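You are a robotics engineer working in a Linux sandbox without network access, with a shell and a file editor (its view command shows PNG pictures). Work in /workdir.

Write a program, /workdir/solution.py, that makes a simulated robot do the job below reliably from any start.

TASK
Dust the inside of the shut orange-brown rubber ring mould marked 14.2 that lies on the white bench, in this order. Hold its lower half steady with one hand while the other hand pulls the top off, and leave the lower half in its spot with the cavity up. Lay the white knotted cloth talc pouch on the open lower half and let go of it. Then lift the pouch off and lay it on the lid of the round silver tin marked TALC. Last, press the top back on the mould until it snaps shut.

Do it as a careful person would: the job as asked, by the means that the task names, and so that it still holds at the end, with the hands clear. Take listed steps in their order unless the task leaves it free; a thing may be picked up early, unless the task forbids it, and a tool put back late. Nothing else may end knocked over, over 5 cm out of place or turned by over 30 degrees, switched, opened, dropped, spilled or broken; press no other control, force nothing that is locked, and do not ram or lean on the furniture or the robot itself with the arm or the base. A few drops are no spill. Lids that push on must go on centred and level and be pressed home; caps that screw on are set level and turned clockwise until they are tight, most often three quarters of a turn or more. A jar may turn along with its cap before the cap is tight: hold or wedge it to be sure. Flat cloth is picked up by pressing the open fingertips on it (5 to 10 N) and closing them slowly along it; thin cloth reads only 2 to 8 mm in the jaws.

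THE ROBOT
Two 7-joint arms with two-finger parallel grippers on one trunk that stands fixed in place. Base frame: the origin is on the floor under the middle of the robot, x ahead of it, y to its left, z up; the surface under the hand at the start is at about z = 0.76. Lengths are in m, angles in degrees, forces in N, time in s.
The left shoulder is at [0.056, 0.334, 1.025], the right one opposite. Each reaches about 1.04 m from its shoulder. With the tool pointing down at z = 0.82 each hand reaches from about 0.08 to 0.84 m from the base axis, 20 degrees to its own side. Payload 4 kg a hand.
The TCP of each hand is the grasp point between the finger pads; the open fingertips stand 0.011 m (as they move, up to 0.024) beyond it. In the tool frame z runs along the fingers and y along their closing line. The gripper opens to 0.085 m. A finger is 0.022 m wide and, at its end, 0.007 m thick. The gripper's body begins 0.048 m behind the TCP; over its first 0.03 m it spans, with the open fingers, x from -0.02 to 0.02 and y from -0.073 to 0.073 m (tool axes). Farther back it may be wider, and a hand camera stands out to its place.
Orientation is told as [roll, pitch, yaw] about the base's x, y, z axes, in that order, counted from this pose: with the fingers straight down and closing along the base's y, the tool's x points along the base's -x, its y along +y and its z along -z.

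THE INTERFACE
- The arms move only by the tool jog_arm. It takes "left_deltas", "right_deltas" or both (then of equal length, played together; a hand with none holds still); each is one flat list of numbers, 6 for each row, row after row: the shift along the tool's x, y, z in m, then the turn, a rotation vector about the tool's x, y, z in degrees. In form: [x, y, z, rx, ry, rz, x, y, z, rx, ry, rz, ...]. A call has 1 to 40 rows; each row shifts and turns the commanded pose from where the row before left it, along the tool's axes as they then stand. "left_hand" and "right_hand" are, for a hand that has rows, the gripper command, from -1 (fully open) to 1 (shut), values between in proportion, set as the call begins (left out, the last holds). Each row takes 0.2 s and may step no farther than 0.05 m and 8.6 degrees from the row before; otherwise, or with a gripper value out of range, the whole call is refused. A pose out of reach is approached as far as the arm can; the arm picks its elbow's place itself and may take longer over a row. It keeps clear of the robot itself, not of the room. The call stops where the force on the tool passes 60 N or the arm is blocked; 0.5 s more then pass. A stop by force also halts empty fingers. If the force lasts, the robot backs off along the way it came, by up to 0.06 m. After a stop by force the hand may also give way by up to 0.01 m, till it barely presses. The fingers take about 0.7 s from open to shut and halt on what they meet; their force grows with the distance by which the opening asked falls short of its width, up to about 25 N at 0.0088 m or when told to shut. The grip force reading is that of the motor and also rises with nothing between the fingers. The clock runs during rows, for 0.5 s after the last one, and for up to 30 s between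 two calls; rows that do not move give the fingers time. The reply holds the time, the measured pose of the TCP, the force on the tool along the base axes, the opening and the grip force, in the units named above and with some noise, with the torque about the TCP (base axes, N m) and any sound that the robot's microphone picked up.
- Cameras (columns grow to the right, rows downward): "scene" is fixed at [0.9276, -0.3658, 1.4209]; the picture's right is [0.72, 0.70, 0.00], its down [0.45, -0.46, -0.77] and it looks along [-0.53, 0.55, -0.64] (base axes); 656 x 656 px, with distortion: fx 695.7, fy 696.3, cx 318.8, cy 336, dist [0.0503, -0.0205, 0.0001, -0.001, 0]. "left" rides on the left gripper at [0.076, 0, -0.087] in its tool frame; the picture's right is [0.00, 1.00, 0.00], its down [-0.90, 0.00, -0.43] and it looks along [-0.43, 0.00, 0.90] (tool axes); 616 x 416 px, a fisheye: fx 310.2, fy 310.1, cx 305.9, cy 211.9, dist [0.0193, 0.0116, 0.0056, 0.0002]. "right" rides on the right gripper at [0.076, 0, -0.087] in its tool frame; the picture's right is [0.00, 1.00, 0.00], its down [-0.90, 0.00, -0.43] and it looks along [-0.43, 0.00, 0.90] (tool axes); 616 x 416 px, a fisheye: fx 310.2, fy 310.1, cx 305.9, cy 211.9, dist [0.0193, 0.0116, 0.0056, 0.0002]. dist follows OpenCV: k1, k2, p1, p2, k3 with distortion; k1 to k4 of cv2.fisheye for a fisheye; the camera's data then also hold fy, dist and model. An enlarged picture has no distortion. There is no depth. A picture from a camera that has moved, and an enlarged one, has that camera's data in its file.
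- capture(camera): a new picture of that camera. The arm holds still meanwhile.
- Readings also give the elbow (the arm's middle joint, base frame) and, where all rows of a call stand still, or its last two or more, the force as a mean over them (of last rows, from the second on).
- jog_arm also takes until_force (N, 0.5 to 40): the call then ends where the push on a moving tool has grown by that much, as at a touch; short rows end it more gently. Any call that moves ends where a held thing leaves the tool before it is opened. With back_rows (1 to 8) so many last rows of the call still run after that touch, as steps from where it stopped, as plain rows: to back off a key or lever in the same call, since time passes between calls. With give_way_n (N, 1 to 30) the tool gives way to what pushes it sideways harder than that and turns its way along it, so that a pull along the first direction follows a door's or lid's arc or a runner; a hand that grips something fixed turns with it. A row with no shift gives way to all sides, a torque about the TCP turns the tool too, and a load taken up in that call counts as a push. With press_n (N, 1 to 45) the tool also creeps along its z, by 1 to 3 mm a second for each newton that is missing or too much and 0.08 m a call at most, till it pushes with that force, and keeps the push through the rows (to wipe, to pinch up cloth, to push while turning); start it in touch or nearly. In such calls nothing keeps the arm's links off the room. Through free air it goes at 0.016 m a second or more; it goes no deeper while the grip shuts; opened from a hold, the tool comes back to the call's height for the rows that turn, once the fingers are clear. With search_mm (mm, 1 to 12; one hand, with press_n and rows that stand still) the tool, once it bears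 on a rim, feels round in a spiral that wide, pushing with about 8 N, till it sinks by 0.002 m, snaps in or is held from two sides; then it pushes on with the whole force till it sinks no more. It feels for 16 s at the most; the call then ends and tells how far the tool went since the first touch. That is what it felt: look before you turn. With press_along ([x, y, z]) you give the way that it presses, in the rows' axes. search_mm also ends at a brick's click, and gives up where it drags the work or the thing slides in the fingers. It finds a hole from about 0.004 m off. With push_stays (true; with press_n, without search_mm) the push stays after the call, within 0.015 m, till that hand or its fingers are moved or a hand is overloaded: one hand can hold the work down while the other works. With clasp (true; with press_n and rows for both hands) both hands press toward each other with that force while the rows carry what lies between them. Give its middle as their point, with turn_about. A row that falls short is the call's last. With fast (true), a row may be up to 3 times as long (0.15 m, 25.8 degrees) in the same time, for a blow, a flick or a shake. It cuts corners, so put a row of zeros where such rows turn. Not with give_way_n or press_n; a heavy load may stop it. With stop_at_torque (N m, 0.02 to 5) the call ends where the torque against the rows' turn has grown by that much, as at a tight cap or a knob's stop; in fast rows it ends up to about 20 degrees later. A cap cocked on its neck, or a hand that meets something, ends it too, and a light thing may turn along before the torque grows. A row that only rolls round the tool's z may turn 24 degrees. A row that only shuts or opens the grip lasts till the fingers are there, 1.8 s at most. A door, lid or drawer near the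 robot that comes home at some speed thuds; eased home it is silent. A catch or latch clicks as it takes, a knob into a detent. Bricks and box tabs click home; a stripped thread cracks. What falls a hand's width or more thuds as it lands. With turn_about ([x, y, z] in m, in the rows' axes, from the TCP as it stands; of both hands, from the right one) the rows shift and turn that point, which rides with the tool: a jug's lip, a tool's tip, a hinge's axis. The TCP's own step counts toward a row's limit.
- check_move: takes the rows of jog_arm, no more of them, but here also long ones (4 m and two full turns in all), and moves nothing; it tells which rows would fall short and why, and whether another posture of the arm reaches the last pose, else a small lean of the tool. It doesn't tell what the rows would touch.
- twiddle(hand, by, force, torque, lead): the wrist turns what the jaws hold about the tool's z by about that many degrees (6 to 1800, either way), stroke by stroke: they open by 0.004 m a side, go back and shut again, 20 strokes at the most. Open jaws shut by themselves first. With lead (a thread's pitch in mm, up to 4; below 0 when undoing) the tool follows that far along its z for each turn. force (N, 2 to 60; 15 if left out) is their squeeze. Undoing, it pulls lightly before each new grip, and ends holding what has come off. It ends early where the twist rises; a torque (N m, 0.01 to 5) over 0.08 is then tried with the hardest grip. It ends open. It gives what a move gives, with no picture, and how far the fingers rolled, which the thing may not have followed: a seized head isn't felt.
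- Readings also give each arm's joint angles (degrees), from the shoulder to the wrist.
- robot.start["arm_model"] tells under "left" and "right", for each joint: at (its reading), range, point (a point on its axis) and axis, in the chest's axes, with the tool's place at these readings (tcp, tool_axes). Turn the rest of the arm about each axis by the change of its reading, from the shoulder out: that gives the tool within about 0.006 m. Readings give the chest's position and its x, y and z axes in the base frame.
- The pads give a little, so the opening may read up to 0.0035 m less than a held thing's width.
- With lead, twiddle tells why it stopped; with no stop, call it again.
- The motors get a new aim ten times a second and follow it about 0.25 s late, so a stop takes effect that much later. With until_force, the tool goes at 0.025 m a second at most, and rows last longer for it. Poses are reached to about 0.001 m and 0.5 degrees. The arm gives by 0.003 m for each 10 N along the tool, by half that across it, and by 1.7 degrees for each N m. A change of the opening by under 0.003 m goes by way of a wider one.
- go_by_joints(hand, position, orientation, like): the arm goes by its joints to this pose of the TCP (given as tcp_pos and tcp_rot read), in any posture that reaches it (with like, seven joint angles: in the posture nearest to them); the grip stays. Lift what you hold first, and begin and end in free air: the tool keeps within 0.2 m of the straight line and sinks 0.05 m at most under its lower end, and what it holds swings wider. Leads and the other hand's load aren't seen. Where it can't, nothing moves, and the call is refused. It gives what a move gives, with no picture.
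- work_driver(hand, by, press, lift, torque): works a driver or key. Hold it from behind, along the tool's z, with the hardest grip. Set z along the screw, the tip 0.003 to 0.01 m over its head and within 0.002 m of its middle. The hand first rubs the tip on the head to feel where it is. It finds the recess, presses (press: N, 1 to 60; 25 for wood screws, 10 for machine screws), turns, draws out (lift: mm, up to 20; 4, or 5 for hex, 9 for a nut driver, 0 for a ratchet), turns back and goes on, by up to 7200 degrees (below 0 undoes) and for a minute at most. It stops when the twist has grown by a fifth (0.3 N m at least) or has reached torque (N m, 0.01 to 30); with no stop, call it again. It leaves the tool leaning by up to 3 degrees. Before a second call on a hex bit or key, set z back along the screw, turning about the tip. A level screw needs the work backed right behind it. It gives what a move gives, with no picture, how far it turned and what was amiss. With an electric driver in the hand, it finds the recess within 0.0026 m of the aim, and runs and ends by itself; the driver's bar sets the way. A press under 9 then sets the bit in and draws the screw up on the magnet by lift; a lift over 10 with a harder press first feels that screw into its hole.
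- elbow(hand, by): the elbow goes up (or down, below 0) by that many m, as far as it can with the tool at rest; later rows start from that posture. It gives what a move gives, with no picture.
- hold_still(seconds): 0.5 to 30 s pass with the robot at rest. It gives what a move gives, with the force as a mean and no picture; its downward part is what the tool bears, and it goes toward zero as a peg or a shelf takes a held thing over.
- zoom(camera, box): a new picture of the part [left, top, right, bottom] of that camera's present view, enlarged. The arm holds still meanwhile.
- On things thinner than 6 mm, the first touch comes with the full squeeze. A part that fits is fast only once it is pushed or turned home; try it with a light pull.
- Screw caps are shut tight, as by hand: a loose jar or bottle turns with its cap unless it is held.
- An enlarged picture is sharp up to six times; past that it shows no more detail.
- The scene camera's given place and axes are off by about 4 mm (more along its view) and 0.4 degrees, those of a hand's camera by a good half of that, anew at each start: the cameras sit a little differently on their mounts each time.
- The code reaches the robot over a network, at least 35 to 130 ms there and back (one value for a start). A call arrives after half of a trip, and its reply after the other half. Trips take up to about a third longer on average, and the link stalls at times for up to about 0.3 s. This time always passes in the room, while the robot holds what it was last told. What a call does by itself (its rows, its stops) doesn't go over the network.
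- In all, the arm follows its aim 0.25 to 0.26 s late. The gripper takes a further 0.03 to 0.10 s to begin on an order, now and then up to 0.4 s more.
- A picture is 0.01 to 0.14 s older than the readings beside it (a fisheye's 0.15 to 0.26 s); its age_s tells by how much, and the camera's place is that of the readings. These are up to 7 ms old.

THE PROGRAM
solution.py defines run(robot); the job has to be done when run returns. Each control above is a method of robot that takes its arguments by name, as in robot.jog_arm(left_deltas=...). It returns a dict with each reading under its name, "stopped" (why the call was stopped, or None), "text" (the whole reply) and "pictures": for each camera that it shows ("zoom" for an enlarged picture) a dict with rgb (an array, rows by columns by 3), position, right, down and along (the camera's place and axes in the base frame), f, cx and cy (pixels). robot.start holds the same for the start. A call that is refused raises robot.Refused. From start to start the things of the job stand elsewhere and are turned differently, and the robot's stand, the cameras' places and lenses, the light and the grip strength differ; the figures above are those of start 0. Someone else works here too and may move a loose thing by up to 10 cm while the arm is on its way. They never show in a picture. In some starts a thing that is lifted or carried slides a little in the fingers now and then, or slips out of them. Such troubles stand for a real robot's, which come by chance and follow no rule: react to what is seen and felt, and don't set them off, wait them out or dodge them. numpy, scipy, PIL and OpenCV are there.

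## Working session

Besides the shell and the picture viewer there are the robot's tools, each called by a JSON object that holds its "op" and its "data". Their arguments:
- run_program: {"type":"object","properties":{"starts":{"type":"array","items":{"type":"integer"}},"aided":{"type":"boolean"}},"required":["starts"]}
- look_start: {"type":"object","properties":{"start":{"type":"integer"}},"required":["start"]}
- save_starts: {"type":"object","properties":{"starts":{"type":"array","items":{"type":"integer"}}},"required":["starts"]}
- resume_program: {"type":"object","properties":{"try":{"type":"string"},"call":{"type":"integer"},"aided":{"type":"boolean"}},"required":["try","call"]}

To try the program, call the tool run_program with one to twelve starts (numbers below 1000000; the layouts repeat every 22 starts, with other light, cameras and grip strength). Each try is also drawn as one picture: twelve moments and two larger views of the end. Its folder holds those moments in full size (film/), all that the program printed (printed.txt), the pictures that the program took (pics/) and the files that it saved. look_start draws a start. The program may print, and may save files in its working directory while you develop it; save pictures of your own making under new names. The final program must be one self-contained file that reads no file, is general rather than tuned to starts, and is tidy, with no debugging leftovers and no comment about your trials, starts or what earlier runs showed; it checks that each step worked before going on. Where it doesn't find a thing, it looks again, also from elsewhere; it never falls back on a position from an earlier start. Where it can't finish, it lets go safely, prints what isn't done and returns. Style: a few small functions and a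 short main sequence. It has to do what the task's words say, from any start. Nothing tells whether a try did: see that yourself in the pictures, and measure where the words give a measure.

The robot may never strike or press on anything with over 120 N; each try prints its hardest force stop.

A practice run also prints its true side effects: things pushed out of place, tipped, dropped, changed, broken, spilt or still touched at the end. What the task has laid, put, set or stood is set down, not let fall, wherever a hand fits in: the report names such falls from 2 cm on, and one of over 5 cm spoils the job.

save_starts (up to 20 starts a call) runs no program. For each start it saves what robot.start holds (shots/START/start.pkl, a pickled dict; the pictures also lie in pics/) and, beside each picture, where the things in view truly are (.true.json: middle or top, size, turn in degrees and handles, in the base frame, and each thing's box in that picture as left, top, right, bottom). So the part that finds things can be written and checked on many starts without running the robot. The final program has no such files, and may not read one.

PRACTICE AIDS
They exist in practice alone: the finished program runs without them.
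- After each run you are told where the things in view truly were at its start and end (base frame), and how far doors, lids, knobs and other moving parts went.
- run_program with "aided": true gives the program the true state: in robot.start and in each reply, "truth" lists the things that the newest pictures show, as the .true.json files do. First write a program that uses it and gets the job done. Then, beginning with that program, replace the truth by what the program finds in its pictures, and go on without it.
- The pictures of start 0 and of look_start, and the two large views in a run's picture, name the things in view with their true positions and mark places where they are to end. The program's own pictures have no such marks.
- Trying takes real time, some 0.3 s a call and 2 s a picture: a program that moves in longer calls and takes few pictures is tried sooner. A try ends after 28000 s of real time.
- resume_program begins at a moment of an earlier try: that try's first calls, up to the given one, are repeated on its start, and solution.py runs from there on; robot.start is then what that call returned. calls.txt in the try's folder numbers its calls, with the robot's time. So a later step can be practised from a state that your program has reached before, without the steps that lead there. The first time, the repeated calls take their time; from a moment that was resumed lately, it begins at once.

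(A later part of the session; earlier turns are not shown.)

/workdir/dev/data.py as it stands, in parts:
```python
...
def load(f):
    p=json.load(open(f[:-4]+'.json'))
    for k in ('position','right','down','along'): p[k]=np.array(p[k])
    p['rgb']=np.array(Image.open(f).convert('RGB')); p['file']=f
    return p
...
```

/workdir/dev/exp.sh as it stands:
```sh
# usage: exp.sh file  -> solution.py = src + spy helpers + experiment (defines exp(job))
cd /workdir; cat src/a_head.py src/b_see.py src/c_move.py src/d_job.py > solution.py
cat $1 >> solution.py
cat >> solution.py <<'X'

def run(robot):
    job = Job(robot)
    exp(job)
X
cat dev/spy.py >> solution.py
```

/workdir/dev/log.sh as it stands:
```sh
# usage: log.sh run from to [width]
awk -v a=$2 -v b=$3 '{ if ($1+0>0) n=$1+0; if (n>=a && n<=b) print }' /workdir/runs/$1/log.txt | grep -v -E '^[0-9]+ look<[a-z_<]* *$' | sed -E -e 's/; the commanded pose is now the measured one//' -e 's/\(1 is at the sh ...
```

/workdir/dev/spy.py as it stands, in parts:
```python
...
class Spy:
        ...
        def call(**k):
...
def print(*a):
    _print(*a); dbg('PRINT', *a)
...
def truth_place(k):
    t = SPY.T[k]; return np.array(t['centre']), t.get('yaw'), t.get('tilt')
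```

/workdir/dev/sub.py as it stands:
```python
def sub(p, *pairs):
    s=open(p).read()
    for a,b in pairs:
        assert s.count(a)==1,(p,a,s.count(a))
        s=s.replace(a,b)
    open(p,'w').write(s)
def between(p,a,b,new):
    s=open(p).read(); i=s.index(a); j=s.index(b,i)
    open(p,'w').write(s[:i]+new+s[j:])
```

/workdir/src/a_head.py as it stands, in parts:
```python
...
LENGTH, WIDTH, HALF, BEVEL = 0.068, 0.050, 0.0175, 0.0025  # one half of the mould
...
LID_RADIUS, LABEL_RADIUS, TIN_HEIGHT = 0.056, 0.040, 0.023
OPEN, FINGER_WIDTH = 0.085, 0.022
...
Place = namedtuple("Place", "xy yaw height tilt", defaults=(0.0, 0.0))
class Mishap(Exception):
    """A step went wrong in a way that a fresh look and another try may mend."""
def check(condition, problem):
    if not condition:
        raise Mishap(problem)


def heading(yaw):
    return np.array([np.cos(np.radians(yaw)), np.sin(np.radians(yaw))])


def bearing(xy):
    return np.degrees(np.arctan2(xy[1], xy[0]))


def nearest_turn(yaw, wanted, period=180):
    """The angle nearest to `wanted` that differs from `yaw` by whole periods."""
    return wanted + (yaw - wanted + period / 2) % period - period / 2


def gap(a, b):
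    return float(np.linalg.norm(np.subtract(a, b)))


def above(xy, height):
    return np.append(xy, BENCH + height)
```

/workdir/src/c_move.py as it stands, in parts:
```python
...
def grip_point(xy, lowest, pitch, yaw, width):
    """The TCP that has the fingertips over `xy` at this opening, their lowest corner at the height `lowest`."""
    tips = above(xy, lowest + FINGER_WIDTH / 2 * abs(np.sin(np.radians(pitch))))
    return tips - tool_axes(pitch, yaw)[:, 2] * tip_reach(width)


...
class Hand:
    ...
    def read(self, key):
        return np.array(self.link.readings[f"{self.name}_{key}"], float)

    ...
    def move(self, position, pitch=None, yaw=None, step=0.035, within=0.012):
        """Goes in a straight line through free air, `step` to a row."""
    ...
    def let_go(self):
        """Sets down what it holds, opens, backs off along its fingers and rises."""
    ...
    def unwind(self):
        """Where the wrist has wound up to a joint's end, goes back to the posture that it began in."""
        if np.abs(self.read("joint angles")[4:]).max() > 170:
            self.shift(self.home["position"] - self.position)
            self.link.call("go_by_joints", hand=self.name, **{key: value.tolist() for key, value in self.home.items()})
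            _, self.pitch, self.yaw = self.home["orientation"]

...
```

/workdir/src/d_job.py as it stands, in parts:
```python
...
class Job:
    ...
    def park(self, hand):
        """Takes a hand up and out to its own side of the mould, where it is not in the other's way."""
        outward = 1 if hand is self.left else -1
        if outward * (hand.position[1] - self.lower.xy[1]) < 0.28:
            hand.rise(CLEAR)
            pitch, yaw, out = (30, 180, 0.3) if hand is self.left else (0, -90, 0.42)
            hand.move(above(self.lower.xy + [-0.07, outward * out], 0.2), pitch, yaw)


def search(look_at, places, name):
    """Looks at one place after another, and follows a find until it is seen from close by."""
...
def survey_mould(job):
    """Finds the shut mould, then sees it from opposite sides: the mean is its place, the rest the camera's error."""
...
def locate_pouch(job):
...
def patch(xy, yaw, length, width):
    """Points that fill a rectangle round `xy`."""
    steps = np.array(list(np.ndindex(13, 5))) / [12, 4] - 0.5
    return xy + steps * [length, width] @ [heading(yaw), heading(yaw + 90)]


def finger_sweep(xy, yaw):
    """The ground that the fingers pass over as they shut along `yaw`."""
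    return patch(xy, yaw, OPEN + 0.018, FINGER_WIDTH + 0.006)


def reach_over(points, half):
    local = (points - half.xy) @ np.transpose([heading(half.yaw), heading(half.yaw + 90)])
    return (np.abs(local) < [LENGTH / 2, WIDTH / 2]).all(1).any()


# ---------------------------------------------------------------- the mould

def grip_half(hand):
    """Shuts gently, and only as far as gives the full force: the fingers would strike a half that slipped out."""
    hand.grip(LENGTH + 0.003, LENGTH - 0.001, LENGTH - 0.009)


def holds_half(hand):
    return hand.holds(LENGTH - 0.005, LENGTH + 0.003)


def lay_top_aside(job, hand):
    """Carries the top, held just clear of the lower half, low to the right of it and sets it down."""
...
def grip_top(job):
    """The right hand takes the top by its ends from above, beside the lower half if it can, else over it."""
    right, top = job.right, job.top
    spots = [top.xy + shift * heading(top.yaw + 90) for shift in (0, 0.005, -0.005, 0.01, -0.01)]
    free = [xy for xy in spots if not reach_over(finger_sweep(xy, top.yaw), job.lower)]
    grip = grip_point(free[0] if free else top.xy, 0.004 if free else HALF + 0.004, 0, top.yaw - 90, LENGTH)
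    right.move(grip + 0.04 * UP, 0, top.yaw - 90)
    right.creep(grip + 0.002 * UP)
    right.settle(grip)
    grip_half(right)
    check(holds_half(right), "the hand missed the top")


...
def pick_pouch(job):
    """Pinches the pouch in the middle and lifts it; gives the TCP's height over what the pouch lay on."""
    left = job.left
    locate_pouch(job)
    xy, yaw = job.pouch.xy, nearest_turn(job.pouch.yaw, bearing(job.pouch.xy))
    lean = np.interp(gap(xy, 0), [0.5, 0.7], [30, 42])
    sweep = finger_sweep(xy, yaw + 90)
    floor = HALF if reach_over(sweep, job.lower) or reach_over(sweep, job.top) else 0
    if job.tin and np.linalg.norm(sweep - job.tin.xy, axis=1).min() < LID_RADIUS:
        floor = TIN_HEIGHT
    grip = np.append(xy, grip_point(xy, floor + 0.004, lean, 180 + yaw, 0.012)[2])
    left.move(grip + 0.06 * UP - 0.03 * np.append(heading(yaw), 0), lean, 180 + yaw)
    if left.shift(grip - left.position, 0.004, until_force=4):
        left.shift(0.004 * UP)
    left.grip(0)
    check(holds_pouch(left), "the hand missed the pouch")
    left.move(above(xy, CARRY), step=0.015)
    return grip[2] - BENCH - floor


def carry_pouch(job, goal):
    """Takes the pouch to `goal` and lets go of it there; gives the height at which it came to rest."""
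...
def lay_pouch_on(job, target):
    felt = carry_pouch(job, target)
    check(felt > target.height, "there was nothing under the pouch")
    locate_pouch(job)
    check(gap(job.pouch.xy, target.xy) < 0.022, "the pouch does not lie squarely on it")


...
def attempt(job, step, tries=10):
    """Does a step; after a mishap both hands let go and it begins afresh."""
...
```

```bash
cd /workdir && python3 - <<'X'
exec(open('dev/sub.py').read())
sub('src/d_job.py',
('''            pitch, yaw, out = (30, 180, 0.3) if hand is self.left else (0, -90, 0.42)
            hand.move(above(self.lower.xy + [-0.07, outward * out], 0.2), pitch, yaw)
''','''            yaw, out = (180, 0.3) if hand is self.left else (-90, 0.42)
            hand.move(above(self.lower.xy + [-0.04, outward * out], 0.18), 0, yaw)
'''),
('''    return (np.abs(local) < [LENGTH / 2, WIDTH / 2]).all(1).any()
''','''    return (np.abs(local) < [LENGTH / 2, WIDTH / 2]).all(1).any()


def grip_spot(job, thing, yaw, leeway):
    """Where across a thing the fingers get lowest, as near its middle as may be, and the height of what is under them."""
    def floor(xy):
        sweep = patch(xy, yaw, OPEN + 0.018, FINGER_WIDTH + 0.006)
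        if job.tin and np.linalg.norm(sweep - job.tin.xy, axis=1).min() < LID_RADIUS:
            return TIN_HEIGHT
        return HALF * any(reach_over(sweep, half) for half in (job.lower, job.top) if half is not thing)

    shifts = sorted(np.arange(-leeway, leeway + 0.001, 0.005), key=abs)
    spot = min((thing.xy + shift * heading(thing.yaw + 90) for shift in shifts), key=floor)
    return spot, floor(spot)
'''),
('''def finger_sweep(xy, yaw):
    """The ground that the fingers pass over as they shut along `yaw`."""
    return patch(xy, yaw, OPEN + 0.018, FINGER_WIDTH + 0.006)


''',''),
('''    spots = [top.xy + shift * heading(top.yaw + 90) for shift in (0, 0.005, -0.005, 0.01, -0.01)]
    free = [xy for xy in spots if not reach_over(finger_sweep(xy, top.yaw), job.lower)]
    grip = grip_point(free[0] if free else top.xy, 0.004 if free else HALF + 0.004, 0, top.yaw - 90, LENGTH)
''','''    xy, floor = grip_spot(job, top, top.yaw, 0.01)
    grip = grip_point(xy, floor + 0.004, 0, top.yaw - 90, LENGTH)
'''),
('''    xy, yaw = job.pouch.xy, nearest_turn(job.pouch.yaw, bearing(job.pouch.xy))
    lean = np.interp(gap(xy, 0), [0.5, 0.7], [30, 42])
    sweep = finger_sweep(xy, yaw + 90)
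    floor = HALF if reach_over(sweep, job.lower) or reach_over(sweep, job.top) else 0
    if job.tin and np.linalg.norm(sweep - job.tin.xy, axis=1).min() < LID_RADIUS:
        floor = TIN_HEIGHT
''','''    yaw = nearest_turn(job.pouch.yaw, bearing(job.pouch.xy))
    xy, floor = grip_spot(job, job.pouch, yaw + 90, 0.03)
    lean = np.interp(gap(xy, 0), [0.5, 0.7], [30, 42])
'''))
sub('src/c_move.py',
('''        """Where the wrist has wound up to a joint's end, goes back to the posture that it began in."""
        if np.abs(self.read("joint angles")[4:]).max() > 170:''','''        """Where the arm has wound up to a joint's end, goes back to the posture that it began in."""
        if np.abs(self.read("joint angles")).max() > 170:'''))
X
cat > dev/e3.py <<'X'

def exp(job):
    L = job.left
    L.yaw = nearest_turn(L.yaw, 180, 360); job.right.yaw = -90
    L.home = {"position": np.array(HOME[0]), "orientation": np.zeros(3), "like": np.array(HOME[1])}
    print(L.read('joint angles'))
    L.let_go(); L.unwind()
    print(L.read('joint angles'), L.position, L.read('tcp_rot'))
    job.lower = Place(np.array([0.47, -0.05]), 0, HALF); job.top = Place(np.array([0.47, -0.16]), 0, HALF)
    job.link.shut = False
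    print(attempt(job, dust_mould))
    print(L.read('joint angles'))
X
python3 - <<'X' >> /workdir/dev/e3.py
import pickle
s=pickle.load(open('/workdir/shots/15/start.pkl','rb'))
print('HOME =',(list(s['left_tcp_pos']),list(s['left_joint angles'])))
X
tail -1 dev/e3.py; bash dev/exp.sh dev/e3.py; grep -n "^190 " runs/030_start1005/calls.txt
```

```text
HOME = ([0.4867, 0.2415, 1.0557], [-5.3, 19.5, -24.1, 82.8, 8.0, 79.4, 161.0])
190:190 307.3 s jog_arm
```

{"op": "resume_program", "data": {"try": "030_start1005", "call": 190, "aided": true}}

```text
start 1005: the program ran to its end; ended at 474 s after 115 calls; force stops 0; side effects: none; picture: runs/031_start1005/film.png
truly, at the start (base frame, m): ring mould middle [0.47, -0.05, 0.77], turned -90.0 degrees; talc pouch middle [0.534, 0.034, 0.778]; talc tin lid middle [0.695, 0.15, 0.778], turned -90.0 degrees; power switch middle [0.645, 0.422, 0.964], turned to 90.0 degrees (shut 0.0, open 90.0); mould top middle [0.47, -0.05, 0.786], turned -90.0 degrees; bench scale tare button middle [0.684, -0.275, 0.779], slid to -0.0 (shut 0.0, open 0.002); rubber stamp middle [0.69, -0.39, 0.796], turned -84.0 degrees; talc tin middle [0.695, 0.15, 0.771], turned -90.0 degrees; bench scale middle [0.77, -0.22, 0.769], turned -90.0 degrees; wax ring middle [0.691, -0.01, 0.767], turned -104.0 degrees; steel ring tray middle [0.7, -0.02, 0.768], turned -88.0 degrees; wax ring middle [0.696, 0.031, 0.767], turned -82.0 degrees; ink pad middle [0.72, -0.53, 0.768], turned -90.0 degrees; scrap wax tub middle [0.85, 0.16, 0.787], turned -95.0 degrees; wax offcut middle [0.802, 0.047, 0.764], turned -50.0 degrees
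truly, at the end (base frame, m): ring mould middle [0.455, -0.068, 0.77], turned -100.0 degrees; talc pouch middle [0.467, -0.056, 0.793]; talc tin lid middle [0.699, 0.148, 0.778], turned -91.0 degrees; mould top middle [0.47, -0.16, 0.769], turned -90.0 degrees; rubber stamp middle [0.69, -0.39, 0.796], turned -84.0 degrees; wax ring middle [0.691, -0.01, 0.767], turned -104.0 degrees; ink pad middle [0.72, -0.53, 0.768], turned -90.0 degrees; steel ring tray middle [0.7, -0.02, 0.768], turned -88.0 degrees; wax ring middle [0.696, 0.031, 0.767], turned -82.0 degrees; bench scale tare button middle [0.684, -0.275, 0.779], slid to -0.0 (shut 0.0, open 0.002); talc tin middle [0.699, 0.148, 0.771], turned -91.0 degrees; bench scale middle [0.77, -0.22, 0.769], turned -90.0 degrees
truly, parts that move: power switch turns from 0 (shut) to 90 (open) degrees: 90 at the start, 90 to 90 on the way, 90 at the end; bench scale tare button slides from 0 (shut) to 2 (open) mm: -0 at the start, -0 to -0 on the way, -0 at the end
[ 89.4  51.9  63.6 108.8 -52.   26.6  -5.4]
[ 95.5  47.1  69.4 109.7 -44.7  30.6 -10.8] [4.751e-01 2.000e-04 8.904e-01] [-1.00e-01  3.16e+01 -1.78e+02]
dust_mould: the pouch does not lie squarely on it
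True
[ 76.4  33.8  27.6  89.4  -3.1  50.9 -52.4]
```

```bash
cd /workdir && cat runs/031_start1005/log.txt | grep -v -E '^[0-9]+ (look|move<look_ahead|move<view|move<park|move<rise)' | sed -E -e 's/ J\[[^]]*\]//' -e 's/; the commanded pose is now the measured one//' | cut -c1-200 | head -50
```

```text
PRINT [ 89.4  51.9  63.6 108.8 -52.   26.6  -5.4]
1 shift<let_go<exp t305.2 L [0.475, 0.0017, 0.8831] [-0.6, 31.6, -177.8] F[-0.4, 0.2, 0.7] w0.0847 g0.1  
PRINT [ 95.5  47.1  69.4 109.7 -44.7  30.6 -10.8] [4.751e-01 2.000e-04 8.904e-01] [-1.00e-01  3.16e+01 -1.78e+02]
   > find_halves (0.4564 -0.0639 yaw -8.3 h 0.0175 t 0.0) (0.4676 -0.1613 yaw -0.7 h 0.0175 t 0.0)
   > find_pouch (0.5019 -0.0184 yaw 147.2 h 0.0000 t 0.0)
   > find_pouch (0.4999 -0.0161 yaw 144.3 h 0.0000 t 0.0)
19 move<pick_pouch<carry_pouch t331.4 L [0.489, 0.0212, 0.8517] [0.3, 30.6, 144.5] F[-0.2, 0.0, 0.0] w0.0847 g0.1  
20 shift<pick_pouch<carry_pouch t335.5 L [0.5138, 0.0039, 0.7919] [0.6, 30.7, 144.7] F[-1.6, -0.8, 3.4] w0.0851 g1.4   pouch=[0.507, -0.02, 0.779, 0, 0]
21 grip<pick_pouch<carry_pouch t338.0 L [0.5143, 0.0039, 0.7928] [0.4, 31.1, 144.3] F[-1.5, -0.3, 5.4] w0.0137 g32.3   pouch=[0.526, -0.008, 0.784, 0, 0]
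22 move<pick_pouch<carry_pouch t339.8 L [0.5151, 0.0035, 0.8581] [-0.3, 30.5, 144.5] F[0.6, 0.0, -0.2] w0.0137 g31.0   pouch=[0.528, -0.006, 0.84, 0, 0]
23 move<carry_pouch<lay_pouch_on t341.5 L [0.4572, -0.0644, 0.8587] [0.1, 30.7, 171.6] F[0.0, 0.1, -0.2] w0.0132 g31.3   pouch=[0.473, -0.067, 0.84, 0, 0]
24 move<carry_pouch<lay_pouch_on t342.7 L [0.456, -0.0629, 0.8413] [0.0, 31.1, 171.6] F[-0.6, -0.4, -0.7] w0.0132 g30.7   pouch=[0.472, -0.066, 0.822, 0, 0]
25 shift<touch_down<carry_pouch t346.3 L [0.4556, -0.0621, 0.8163] [0.1, 31.1, 171.6] F[0.2, 0.1, 1.1] w0.0132 g31.3 ['TOUCH']  pouch=[0.472, -0.065, 0.799, 0, 0]
26 grip<carry_pouch<lay_pouch_on t347.7 L [0.4548, -0.0623, 0.816] [0.1, 31.0, 171.6] F[0.6, 0.9, -0.6] w0.0854 g0.0   pouch=[0.471, -0.046, 0.793, 0, 0]
   > find_pouch None
   > find_pouch (0.4749 -0.0434 yaw 177.7 h 0.0000 t 0.0)
   > find_pouch (0.4661 -0.0418 yaw -175.2 h 0.0000 t 0.0)
PRINT dust_mould: the pouch does not lie squarely on it
   > find_halves None (0.4691 -0.1627 yaw -0.4 h 0.0175 t 0.0)
   > find_halves None None
   > find_halves None None
   > find_heap None None
   > find_halves None (0.4672 -0.1624 yaw -0.4 h 0.0175 t 0.0)
   > find_halves None (0.4687 -0.1624 yaw -0.6 h 0.0175 t 0.0)
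   > find_halves None (0.4681 -0.1623 yaw -0.2 h 0.0175 t 0.0)
   > find_halves None (0.4686 -0.1614 yaw -0.5 h 0.0175 t 0.0)
   > find_halves None (0.4681 -0.1618 yaw 0.1 h 0.0175 t 0.0)
   > find_pouch (0.4644 -0.0417 yaw -174.3 h 0.0000 t 0.0)
   > find_pouch (0.4630 -0.0408 yaw -174.2 h 0.0000 t 0.0)
82 move<pick_pouch<carry_pouch t415.0 L [0.4332, -0.0448, 0.8711] [-0.1, 29.9, -174.0] F[0.2, 0.3, 0.1] w0.085 g0.0  
83 shift<pick_pouch<carry_pouch t419.1 L [0.4638, -0.0426, 0.8074] [-0.2, 29.9, -174.0] F[0.0, -0.4, 0.0] w0.085 g0.1  
84 grip<pick_pouch<carry_pouch t421.3 L [0.4641, -0.0421, 0.8093] [-0.3, 30.2, -174.2] F[0.7, 2.3, 4.5] w0.0145 g31.0   pouch=[0.475, -0.038, 0.791, 0, 0]
85 move<pick_pouch<carry_pouch t422.9 L [0.4624, -0.0425, 0.859] [0.0, 30.1, -174.2] F[-0.1, 0.5, 0.0] w0.014 g29.1   pouch=[0.473, -0.038, 0.838, 0, 0]
86 move<carry_pouch<uncover t424.8 L [0.4998, -0.0172, 0.8596] [0.5, 29.9, 144.4] F[0.1, 0.7, -0.1] w0.014 g30.0   pouch=[0.511, -0.021, 0.838, 0, 0]
87 move<carry_pouch<uncover t425.9 L [0.4992, -0.0136, 0.8394] [0.0, 30.2, 144.2] F[0.8, 0.0, -0.7] w0.014 g28.8   pouch=[0.51, -0.017, 0.817, 0, 0]
88 shift<touch_down<carry_pouch t431.5 L [0.4997, -0.0145, 0.7971] [0.0, 30.2, 144.2] F[0.8, 1.3, 1.4] w0.014 g29.2 ['TOUCH']  pouch=[0.511, -0.018, 0.781, 0, 0]
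89 grip<carry_pouch<uncover t432.9 L [0.4995, -0.0141, 0.7967] [0.0, 30.1, 144.1] F[0.1, -1.1, 0.2] w0.0849 g0.0   low=[0.455, -0.068, 0.77, -100.0, 0] pouch=[0.506, -0.022, 0.778, 0, 0]
   > find_halves (0.4533 -0.0698 yaw -10.4 h 0.0175 t 0.0) (0.4685 -0.1624 yaw -0.3 h 0.0175 t 0.0)
   > find_pouch (0.5063 -0.0195 yaw 144.6 h 0.0000 t 0.0)
101 move<pick_pouch<carry_pouch t451.9 L [0.4945, 0.0163, 0.8518] [0.2, 31.1, 144.7] F[0.2, -0.8, -0.6] w0.0849 g0.1  
102 shift<pick_pouch<carry_pouch t456.1 L [0.5184, -0.004, 0.7907] [0.5, 31.2, 144.8] F[-1.6, -1.5, 2.9] w0.0852 g0.7   pouch=[0.509, -0.025, 0.78, 0, 0]
103 grip<pick_pouch<carry_pouch t458.8 L [0.5189, -0.0039, 0.7927] [0.3, 31.3, 144.8] F[-0.6, -0.2, 4.5] w0.0143 g30.7   pouch=[0.527, -0.013, 0.783, 0, 0]
104 move<pick_pouch<carry_pouch t460.6 L [0.5188, -0.0027, 0.8573] [-0.3, 30.9, 144.4] F[-0.9, 0.2, -1.3] w0.0133 g29.4   pouch=[0.529, -0.01, 0.84, 0, 0]
105 move<carry_pouch<lay_pouch_on t462.3 L [0.4515, -0.0707, 0.8597] [0.1, 31.2, 169.7] F[-0.7, 0.4, -0.6] w0.0133 g29.4   pouch=[0.464, -0.073, 0.841, 0, 0]
106 move<carry_pouch<lay_pouch_on t463.5 L [0.4531, -0.0692, 0.84] [0.1, 31.2, 169.7] F[0.2, 0.1, -0.8] w0.0133 g29.4   pouch=[0.465, -0.072, 0.822, 0, 0]
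107 shift<touch_down<carry_pouch t467.4 L [0.4537, -0.0689, 0.8142] [0.1, 31.2, 169.7] F[-0.4, -0.3, 2.2] w0.0133 g29.2 ['TOUCH']  pouch=[0.466, -0.072, 0.797, 0, 0]
108 grip<carry_pouch<lay_pouch_on t468.7 L [0.4537, -0.0685, 0.814] [0.0, 31.1, 169.6] F[0.0, -0.7, 0.6] w0.0851 g0.2   pouch=[0.467, -0.058, 0.794, 0, 0]
   > find_pouch (0.4559 -0.0548 yaw 175.3 h 0.0000 t 0.0)
PRINT True
PRINT [ 76.4  33.8  27.6  89.4  -3.1  50.9 -52.4]
```

```bash
cd /workdir && python3 - <<'X'
import re,glob,numpy as np
for d in sorted(glob.glob('runs/02[016]_*'))+['runs/030_start1006']:
    L=open(d+'/log.txt').read().split('\n'); o=d[5:]; tgt=None; tp=None
    for l in L:
        m=re.search(r'pouch=(\[[^]]*\])',l)
        if m: tp=np.array(eval(m[1])[:2])
        m=re.match(r'\d+ grip<carry_pouch<lay\S+ t\S+ L (\[.*?\])',l)
        if m: tgt=np.array(eval(m[1])[:2])
        m=re.search(r'find_pouch \((\S+) (\S+)',l)
        if m and tgt is not None:
            s=np.array([float(m[1]),float(m[2])]); o+=f'  seen {np.round((s-tgt)*1000)} true {np.round((tp-tgt)*1000)}'; tgt=None
    print(o)
X
```

```text
020_start15  seen [3. 1.] true [9. 2.]  seen [-8. 10.] true [-0.  6.]
020_start19
020_start23  seen [-3. 10.] true [5. 5.]  seen [4. 8.] true [-1.  4.]  seen [-5.  6.] true [1. 2.]
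020_start27  seen [-2.  1.] true [6. 2.]  seen [-7.  8.] true [1. 6.]
020_start39  seen [ 1. -4.] true [-4. -2.]  seen [2. 8.] true [ 0. -3.]
020_start8  seen [ 6. -1.] true [-1. -1.]  seen [-3.  5.] true [ 0. -2.]
021_start104  seen [-0. -2.] true [-2. -2.]  seen [-2.  5.] true [ 2. -4.]
021_start19  seen [ 5. -2.] true [-1. -3.]  seen [-11.   1.] true [-3. -4.]
021_start210  seen [11. -3.] true [ 3. -1.]  seen [-8.  8.] true [-7. -4.]
021_start321  seen [8. 1.] true [ 3. -2.]  seen [-5. 10.] true [-3. -4.]
021_start430  seen [8. 0.] true [-2. -2.]  seen [-5.  7.] true [-3. -6.]
021_start545  seen [ 0. -3.] true [-8. -3.]  seen [-5. 10.] true [-3. -4.]
026_start1001  seen [-0. -2.] true [ 1. -5.]  seen [-3.  5.] true [ 6. -1.]
026_start1002  seen [13. -5.] true [ 7. -3.]  seen [-2.  3.] true [-0. -4.]
026_start1003  seen [-7.  1.] true [3. 2.]  seen [-8. 11.] true [4. 9.]
026_start1004  seen [ 8. -4.] true [20.  0.]  seen [ 8. 11.] true [16. 11.]
026_start1005  seen [-3.  1.] true [3. 1.]  seen [-8.  3.] true [7. 9.]
026_start1006  seen [ 3. -2.] true [ 1. -5.]  seen [1. 7.] true [ 0. -4.]
026_start1007  seen [ 1. -1.] true [ 2. -3.]  seen [-3.  8.] true [ 3. -3.]
026_start321  seen [-9.  3.] true [4. 2.]  seen [-4. 12.] true [10. 12.]
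030_start1006  seen [-1.  6.] true [ 1. -3.]  seen [ 9. -1.] true [ 2. -3.]  seen [-24.  -1.] true [-7.  1.]  seen [5. 4.] true [ 6. -4.]  seen [ 4. -2.] true [-2. -2.]  seen [4. 7.] true [ 4. -2.]
```

```bash
cd /workdir && python3 - <<'X'
exec(open('dev/sub.py').read())
between('src/d_job.py','def lay_pouch_on','def uncover','''def lay_pouch_on(job, target):
    for _ in range(2):
        check(carry_pouch(job, target) > target.height, "there was nothing under the pouch")
        locate_pouch(job)
        if gap(job.pouch.xy, target.xy) < 0.02:
            return
    raise Mishap("the pouch does not lie squarely on it")


''')
X
cat > dev/e3.py <<'X'

def exp(job):
    L = job.left
    survey_mould(job); job.park(job.right)
    L.move(np.array([0.4527, 0.0478, 0.9183]), 23, 180)
    r = job.link.call("go_by_joints", hand="left", position=[0.4527, 0.0478, 0.9183], orientation=[0, 23, 180], like=[174, -55, 92, 112, 81, 82, -108])
    print(L.read('joint angles'), L.position)
    t = r['time']
    L.let_go(); L.unwind()
    print(L.read('joint angles'), L.position, L.read('tcp_rot'), job.link.readings['time'] - t)
    print(job.link.readings['text'])
    run_rest(job)

def run_rest(job):
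    for step in (open_mould, dust_mould, put_pouch_on_tin, shut_mould):
        print(step.__name__, attempt(job, step))
X
bash dev/exp.sh dev/e3.py
```

```text
(no output)
```

{"op": "run_program", "data": {"starts": [1005], "aided": true}}

```text
start 1005: the program ran to its end; ended at 210 s after 129 calls; force stops 0; side effects: none; picture: runs/032_start1005/film.png
truly, at the start (base frame, m): ring mould middle [0.47, -0.05, 0.77], turned -90.0 degrees; talc pouch middle [0.534, 0.034, 0.778]; talc tin lid middle [0.695, 0.15, 0.778], turned -90.0 degrees; power switch middle [0.645, 0.422, 0.964], turned to 90.0 degrees (shut 0.0, open 90.0); mould top middle [0.47, -0.05, 0.786], turned -90.0 degrees; bench scale tare button middle [0.684, -0.275, 0.779], slid to -0.0 (shut 0.0, open 0.002); rubber stamp middle [0.69, -0.39, 0.796], turned -84.0 degrees; talc tin middle [0.695, 0.15, 0.771], turned -90.0 degrees; bench scale middle [0.77, -0.22, 0.769], turned -90.0 degrees; wax ring middle [0.691, -0.01, 0.767], turned -104.0 degrees; steel ring tray middle [0.7, -0.02, 0.768], turned -88.0 degrees; wax ring middle [0.696, 0.031, 0.767], turned -82.0 degrees; ink pad middle [0.72, -0.53, 0.768], turned -90.0 degrees; scrap wax tub middle [0.85, 0.16, 0.787], turned -95.0 degrees; wax offcut middle [0.802, 0.047, 0.764], turned -50.0 degrees
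truly, at the end (base frame, m): ring mould middle [0.471, -0.049, 0.77], turned -90.0 degrees; talc pouch middle [0.701, 0.163, 0.801]; talc tin lid middle [0.695, 0.15, 0.778], turned -90.0 degrees; mould top middle [0.471, -0.049, 0.786], turned -90.0 degrees; wax ring middle [0.691, -0.01, 0.767], turned -104.0 degrees; steel ring tray middle [0.7, -0.02, 0.768], turned -88.0 degrees; wax ring middle [0.696, 0.031, 0.767], turned -82.0 degrees; bench scale tare button middle [0.684, -0.275, 0.779], slid to -0.0 (shut 0.0, open 0.002); talc tin middle [0.695, 0.15, 0.771], turned -90.0 degrees; bench scale middle [0.77, -0.22, 0.769], turned -90.0 degrees; rubber stamp middle [0.69, -0.39, 0.796], turned -84.0 degrees; wax offcut middle [0.802, 0.047, 0.764], turned -50.0 degrees; ring size mandrel middle [0.87, -0.03, 0.837], turned -90.0 degrees
truly, parts that move: power switch turns from 0 (shut) to 90 (open) degrees: 90 at the start, 90 to 90 on the way, 90 at the end; bench scale tare button slides from 0 (shut) to 2 (open) mm: -0 at the start, -0 to -0 on the way, -0 at the end
[ 175.   -53.7   92.9  111.7   79.2   80.5 -106.1] [0.4525 0.0476 0.9185]
[-14.8  27.6 -48.   80.   20.5  81.4 146.7] [0.5005 0.2125 1.0451] [ 0.1 -0.1  0.3] 14.799999999999997
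time: 40.9
left_tcp_pos: [0.5005, 0.2125, 1.0451]
left_tcp_rot: [0.1, -0.1, 0.3]
left_contact_force: [0.2, 0.2, -1.1]
left_torque: [0.02, 0.05, 0.02]
left_gripper_width: 0.0856
left_finger_force: 0.0
left_joint angles: [-14.8, 27.6, -48.0, 80.0, 20.5, 81.4, 146.7]
left_elbow: [0.2422, 0.3844, 1.4019]
right_tcp_pos: [0.4272, -0.4692, 0.9379]
right_tcp_rot: [0.0, -0.2, -89.8]
right_contact_force: [0.4, -0.6, 0.1]
right_torque: [-0.02, 0.0, 0.04]
right_gripper_width: 0.085
right_finger_force: 0.2
right_joint angles: [-36.1, 19.8, -20.0, 105.4, 8.2, 56.2, 102.8]
right_elbow: [0.1718, -0.4168, 1.4212]
chest position: [-0.0001, -0.0001, 1.0247]
chest axes: [[1.0, 0.0, 0.0], [0.0, 1.0, 0.0], [0.0, 0.0, 1.0]]
open_mould True
dust_mould True
put_pouch_on_tin True
shut_mould True
```

```bash
cd /workdir && cat > dev/e3.py <<'X'

OFF = {}
def fool(name, attr):
    f = globals()[name]
    def g(job):
        f(job)
        if OFF.get(name):
            o = OFF[name].pop(0)
            if o:
                for a in attr:
                    p = getattr(job, a); setattr(job, a, p._replace(xy=p.xy + o))
                print('fooled', name, o)
    g.__name__ = name
    globals()[name] = g
fool('survey_mould', ['lower', 'top']); fool('locate_pouch', ['pouch']); fool('locate_tin', ['tin']); fool('locate_mould', ['lower', 'top'])

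def exp(job):
    far = SPY.T['low']['centre'][0] > 0.55
    def do(step):
        print(step.__name__, attempt(job, step), *[(k, truth_place(k)[0].tolist(), truth_place(k)[1]) for k in ('low', 'top', 'pouch', 'tin')])
    OFF['survey_mould'] = [(0.02, 0.04) if far else (-0.03, -0.03)]
    do(open_mould)
    OFF['locate_pouch'] = [(0.05, 0) if far else (0, 0.04)]
    do(dust_mould)
    OFF['locate_tin'] = [(-0.06, 0.04) if far else (0.0, -0.04)]
    do(put_pouch_on_tin)
    OFF['locate_mould'] = [(0.02, -0.02) if far else (0.0, 0.02)]
    do(shut_mould)
X
bash dev/exp.sh dev/e3.py
```

```text
(no output)
```

{"op": "run_program", "data": {"starts": [1002,1006], "aided": true}}

```text
start 1002: the program ran to its end; ended at 360 s after 240 calls; force stops 0; side effects: spare mould was pushed out of place; picture: runs/033_start1002/film.png
truly, at the start (base frame, m): ring mould middle [0.52, -0.15, 0.77], turned -90.0 degrees; talc pouch middle [0.47, 0.16, 0.778]; talc tin lid middle [0.745, 0.05, 0.778], turned -90.0 degrees; mould top middle [0.52, -0.15, 0.786], turned -90.0 degrees; emergency stop middle [0.705, 0.313, 1.057], slid to 0.0 (shut 0.0, open 0.007); bench scale tare button middle [0.734, -0.375, 0.779], slid to -0.0 (shut 0.0, open 0.002); wax ring middle [0.741, -0.11, 0.767], turned -104.0 degrees; steel ring tray middle [0.75, -0.12, 0.768], turned -88.0 degrees; wax ring middle [0.746, -0.069, 0.767], turned -82.0 degrees; heat key middle [0.747, 0.359, 0.989], slid to -0.0 (shut 0.0, open 0.002); zero key middle [0.743, 0.363, 0.963], slid to -0.0 (shut 0.0, open 0.002); bench scale middle [0.82, -0.32, 0.769], turned -90.0 degrees; rubber stamp middle [0.74, -0.49, 0.796], turned -84.0 degrees; fan key middle [0.767, 0.381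, 0.989], slid to -0.0 (shut 0.0, open 0.002); time minus key middle [0.762, 0.385, 0.963], slid to -0.0 (shut 0.0, open 0.002); talc tin middle [0.745, 0.05, 0.771], turned -90.0 degrees
truly, at the end (base frame, m): ring mould middle [0.519, -0.256, 0.77], turned -88.0 degrees; talc pouch middle [0.747, 0.008, 0.799]; talc tin lid middle [0.745, 0.05, 0.778], turned -90.0 degrees; mould top middle [0.519, -0.256, 0.786], turned -88.0 degrees; bench scale tare button middle [0.734, -0.375, 0.779], slid to -0.0 (shut 0.0, open 0.002); rubber stamp middle [0.74, -0.49, 0.796], turned -84.0 degrees; talc tin middle [0.745, 0.05, 0.771], turned -90.0 degrees; wax ring middle [0.741, -0.11, 0.767], turned -104.0 degrees; bench scale middle [0.82, -0.32, 0.769], turned -90.0 degrees; steel ring tray middle [0.75, -0.12, 0.768], turned -88.0 degrees; wax ring middle [0.746, -0.069, 0.767], turned -82.0 degrees; ink pad middle [0.77, -0.63, 0.768], turned -90.0 degrees; wax offcut middle [0.852, -0.053, 0.764], turned -50.0 degrees; wax offcut middle [0.881, 0.079, 0.767], turned -80.0 degrees; batch card middle [0.89, -0.51, 0.76]
truly, parts that move: emergency stop slides from 0 (shut) to 7 (open) mm: 0 at the start, 0 to 0 on the way, 0 at the end; bench scale tare button slides from 0 (shut) to 2 (open) mm: -0 at the start, -0 to -0 on the way, -0 at the end; heat key slides from 0 (shut) to 2 (open) mm: -0 at the start, -0 to -0 on the way, -0 at the end; zero key slides from 0 (shut) to 2 (open) mm: -0 at the start, -0 to -0 on the way, -0 at the end; fan key slides from 0 (shut) to 2 (open) mm: -0 at the start, -0 to -0 on the way, -0 at the end; time minus key slides from 0 (shut) to 2 (open) mm: -0 at the start, -0 to -0 on the way, -0 at the end; top unit drawer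 slides from 0 (shut) to 370 (open) mm: -0 at the start, -0 to -0 on the way, -0 at the end; second unit drawer slides from 0 (shut) to 370 (open) mm: 0 at the start, 0 to 0 on the way, 0 at the end
fooled survey_mould (-0.03, -0.03)
open_mould: the left hand met something
open_mould: the top still rests on the lower half
open_mould: the left hand fell short of its aim
open_mould True ('low', [0.519, -0.258, 0.77], -88.0) ('top', [0.521, -0.346, 0.769], -90.0) ('pouch', [0.47, 0.16, 0.778], None) ('tin', [0.745, 0.05, 0.778], -90.0)
fooled locate_pouch (0, 0.04)
dust_mould True ('low', [0.519, -0.257, 0.77], -88.0) ('top', [0.521, -0.346, 0.769], -90.0) ('pouch', [0.521, -0.259, 0.793], None) ('tin', [0.745, 0.05, 0.778], -90.0)
fooled locate_tin (0.0, -0.04)
put_pouch_on_tin True ('low', [0.519, -0.257, 0.77], -88.0) ('top', [0.521, -0.346, 0.769], -90.0) ('pouch', [0.747, 0.008, 0.799], None) ('tin', [0.745, 0.05, 0.778], -90.0)
fooled locate_mould (0.0, 0.02)
shut_mould: the lower half is no longer where it was
shut_mould: the right hand was stopped in row 2 (right hand): the held thing left the tool; the commanded pose is now the measured one
shut_mould True ('low', [0.519, -0.256, 0.77], -88.0) ('top', [0.519, -0.256, 0.786], -88.0) ('pouch', [0.747, 0.008, 0.799], None) ('tin', [0.745, 0.05, 0.778], -90.0)

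start 1006: the program ran to its end; ended at 443 s after 309 calls; force stops 0; side effects: none; picture: runs/033_start1006/film.png
truly, at the start (base frame, m): ring mould middle [0.57, -0.1, 0.77], turned -90.0 degrees; talc pouch middle [0.622, 0.218, 0.778]; talc tin lid middle [0.795, 0.1, 0.778], turned -90.0 degrees; emergency stop middle [0.755, 0.363, 1.057], slid to 0.0 (shut 0.0, open 0.007); mould top middle [0.57, -0.1, 0.786], turned -90.0 degrees; power switch middle [0.745, 0.372, 0.964], turned to 90.0 degrees (shut 0.0, open 90.0); heat key middle [0.797, 0.409, 0.989], slid to -0.0 (shut 0.0, open 0.002); fan key middle [0.817, 0.431, 0.989], slid to -0.0 (shut 0.0, open 0.002); back key middle [0.836, 0.453, 0.989], slid to -0.0 (shut 0.0, open 0.002); time plus key middle [0.832, 0.457, 0.963], slid to -0.0 (shut 0.0, open 0.002); talc tin middle [0.795, 0.1, 0.771], turned -90.0 degrees; stop key middle [0.856, 0.475, 0.989], slid to -0.0 (shut 0.0, open 0.002); temp minus key middle [0.852, 0.479, 0.963], slid to -0.0 (shut 0.0, open 0.002)
truly, at the end (base frame, m): ring mould middle [0.576, -0.073, 0.77], turned -110.0 degrees; talc pouch middle [0.823, 0.073, 0.81]; talc tin lid middle [0.806, 0.096, 0.788], turned -91.0 degrees; mould top middle [0.553, -0.132, 0.769], turned -110.0 degrees; wax ring middle [0.791, -0.06, 0.767], turned -104.0 degrees; steel ring tray middle [0.8, -0.07, 0.768], turned -88.0 degrees; wax ring middle [0.796, -0.019, 0.767], turned -82.0 degrees; bench scale tare button middle [0.784, -0.325, 0.779], slid to -0.0 (shut 0.0, open 0.002); talc tin middle [0.818, 0.081, 0.771], turned -88.0 degrees; bench scale middle [0.87, -0.27, 0.769], turned -90.0 degrees; wax offcut middle [0.902, -0.003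, 0.764], turned -50.0 degrees; rubber stamp middle [0.79, -0.44, 0.796], turned -84.0 degrees; ring size mandrel middle [0.97, -0.08, 0.837], turned -90.0 degrees; wax offcut middle [0.931, 0.129, 0.767], turned -80.0 degrees
truly, parts that move: emergency stop slides from 0 (shut) to 7 (open) mm: 0 at the start, 0 to 0 on the way, 0 at the end; power switch turns from 0 (shut) to 90 (open) degrees: 90 at the start, 90 to 90 on the way, 90 at the end; heat key slides from 0 (shut) to 2 (open) mm: -0 at the start, -0 to -0 on the way, -0 at the end; fan key slides from 0 (shut) to 2 (open) mm: -0 at the start, -0 to -0 on the way, -0 at the end; back key slides from 0 (shut) to 2 (open) mm: -0 at the start, -0 to -0 on the way, -0 at the end; time plus key slides from 0 (shut) to 2 (open) mm: -0 at the start, -0 to -0 on the way, -0 at the end; stop key slides from 0 (shut) to 2 (open) mm: -0 at the start, -0 to -0 on the way, -0 at the end; temp minus key slides from 0 (shut) to 2 (open) mm: -0 at the start, -0 to -0 on the way, -0 at the end
fooled survey_mould (0.02, 0.04)
open_mould: the right hand met something
open_mould True ('low', [0.576, -0.073, 0.77], -110.0) ('top', [0.538, -0.176, 0.769], -110.0) ('pouch', [0.622, 0.218, 0.778], None) ('tin', [0.795, 0.1, 0.778], -90.0)
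fooled locate_pouch (0.05, 0)
dust_mould: the hand missed the pouch
dust_mould True ('low', [0.576, -0.073, 0.77], -110.0) ('top', [0.538, -0.176, 0.769], -110.0) ('pouch', [0.574, -0.074, 0.793], None) ('tin', [0.795, 0.1, 0.778], -90.0)
fooled locate_tin (-0.06, 0.04)
put_pouch_on_tin: there was nothing under the pouch
put_pouch_on_tin True ('low', [0.576, -0.073, 0.77], -110.0) ('top', [0.538, -0.176, 0.769], -110.0) ('pouch', [0.823, 0.073, 0.81], None) ('tin', [0.806, 0.096, 0.788], -91.0)
fooled locate_mould (0.02, -0.02)
shut_mould: the right hand met something
shut_mould: the top is askew in the fingers
shut_mould: the top is askew in the fingers
shut_mould: the top is askew in the fingers
shut_mould: the top is askew in the fingers
shut_mould: the top is askew in the fingers
shut_mould: the top is askew in the fingers
shut_mould: the top is askew in the fingers
shut_mould: the top is askew in the fingers
shut_mould: the top is askew in the fingers
shut_mould False ('low', [0.576, -0.073, 0.77], -110.0) ('top', [0.553, -0.132, 0.769], -110.0) ('pouch', [0.823, 0.073, 0.81], None) ('tin', [0.806, 0.096, 0.788], -91.0)
```

```bash
cd /workdir && cat > dev/lg.sh <<'X'
# usage: lg.sh run from to
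bash /workdir/dev/log.sh $1 $2 $3 400 | grep -v -E '^[0-9]+ (look|move<look_ahead|move<view|move<park|move<rise|move<settle)[^=]*$' | sed -E -e 's/ J\[[^]]*\]//' -e 's/ t[0-9.]+ / /' | cut -c1-${4:-200}
X
bash dev/lg.sh 033_start1002 7 50
```

```text
7 move<survey_mould R [0.4811, -0.1484, 0.8654] [-0.3, 0.1, -179.9] F[0.3, -0.6, -0.8] w0.0851 g0.2  
   > find_shut_mould (0.5204 -0.1511 yaw 0.1 h 0.0344 t 0.0)
PRINT fooled survey_mould (-0.03, -0.03)
9 move<pull_top_off R [0.4888, -0.2653, 0.8296] [-0.3, 59.9, -90.5] F[-0.6, 0.0, 0.4] w0.0851 g0.1  
10 move<pull_top_off L [0.4914, -0.1128, 0.9195] [-0.1, -18.0, -89.8] F[0.4, 0.5, -1.1] w0.0855 g0.1  
11 move<pull_top_off R [0.4892, -0.2439, 0.7827] [-0.3, 59.8, -90.1] F[-0.2, -1.2, 0.7] w0.0851 g0.0  
12 move<pull_top_off L [0.4869, -0.161, 0.8406] [-0.1, -18.0, -89.9] F[-0.5, 0.0, 0.5] w0.0855 g0.0  
13 shift<creep R [0.4896, -0.2165, 0.783] [0.4, 60.1, -89.5] F[0.4, 0.9, -0.1] w0.0851 g0.1  
14 shift<creep L [0.4889, -0.1688, 0.8086] [0.0, -18.0, -89.9] F[0.2, -0.2, -0.2] w0.0855 g0.0 ['TOUCH'] 
PRINT open_mould: the left hand met something
15 shift<let_go L [0.4906, -0.157, 0.85] [0.0, -18.0, -89.8] F[-0.7, 0.0, 0.1] w0.0855 g0.0  
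17 shift<let_go R [0.4902, -0.2531, 0.8051] [0.5, 60.1, -89.4] F[-0.5, 0.8, -0.1] w0.0851 g0.1  
   > find_halves (0.5196 -0.1494 yaw 0.1 h 0.0175 t 0.0) (0.5196 -0.1494 yaw 0.1 h 0.0350 t 0.0)
   > find_halves (0.5194 -0.1494 yaw -0.1 h 0.0175 t 0.0) (0.5194 -0.1494 yaw -0.1 h 0.0350 t 0.0)
24 move<pull_top_off R [0.5183, -0.235, 0.8296] [0.4, 59.9, -89.7] F[0.9, 0.5, 0.3] w0.0851 g0.1  
25 move<pull_top_off L [0.5196, -0.0835, 0.9197] [-0.2, -18.1, -89.9] F[-0.1, -0.1, 1.4] w0.0855 g0.1  
26 move<pull_top_off R [0.518, -0.213, 0.783] [-0.5, 60.2, -90.4] F[0.0, -0.1, 0.0] w0.0851 g0.1  
27 move<pull_top_off L [0.5179, -0.1283, 0.8405] [-0.1, -18.1, -90.0] F[0.7, 0.0, 0.8] w0.0855 g0.1  
28 shift<creep R [0.5216, -0.1898, 0.7808] [-0.5, 60.1, -90.4] F[0.3, 1.0, 0.0] w0.0851 g0.0  
29 shift<creep L [0.5203, -0.1443, 0.8005] [-0.1, -18.1, -90.0] F[0.4, -0.1, -0.1] w0.0855 g0.0  
   > find_halves (0.5194 -0.1500 yaw -0.2 h 0.0175 t 0.0) (0.5194 -0.1500 yaw -0.2 h 0.0350 t 0.0)
38 grip<grip_half L [0.5195, -0.1419, 0.7996] [-0.2, -17.9, -90.0] F[0.3, 0.5, -0.3] w0.0713 g0.2  
39 grip<grip_half L [0.5199, -0.1418, 0.7998] [-0.1, -17.9, -90.0] F[1.3, 0.3, -0.1] w0.0678 g1.6  
40 grip<grip_half L [0.5192, -0.1423, 0.8001] [-0.1, -17.9, -90.0] F[-0.3, 0.0, 0.5] w0.0678 g26.7  
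41 grip<pull_top_off R [0.519, -0.1856, 0.7793] [0.9, 60.2, -89.2] F[0.7, 0.0, 0.8] w0.0711 g0.0  
42 move<pull_top_off L [0.5193, -0.1424, 0.8001] [-0.1, -17.9, -90.0] F[-1.1, 2.2, 5.4] w0.0678 g26.4  
43 grip<pull_top_off R [0.5193, -0.1857, 0.7794] [1.0, 60.2, -89.2] F[0.0, 0.3, 0.1] w0.068 g5.0  
44 shift<pull_top_off L [0.5187, -0.1414, 0.8058] [0.1, -17.8, -90.0] F[-0.7, -0.4, -1.0] w0.0678 g26.5 ['heard: pop']  top=[0.519, -0.15, 0.792, -90.0, 0]
45 move<pull_top_off L [0.5197, -0.1424, 0.8223] [0.2, -18.2, -90.2] F[-0.4, 0.3, -0.9] w0.0678 g25.7   top=[0.52, -0.151, 0.798, -90.0, 2]
46 grip<let_go R [0.5194, -0.1859, 0.7795] [0.9, 60.2, -89.3] F[-0.1, -0.2, -1.1] w0.0846 g0.1  
47 shift<let_go R [0.5192, -0.2194, 0.8048] [0.9, 60.1, -89.2] F[-0.2, 0.0, 0.3] w0.0846 g0.0  
50 move<pull_top_off L [0.519, -0.1425, 0.8118] [-0.2, -17.9, -90.1] F[-1.1, -0.3, 1.3] w0.0678 g25.1   low=[0.518, -0.151, 0.77, -90.0, 0] top=[0.519, -0.151, 0.787, -90.0, 2]
```

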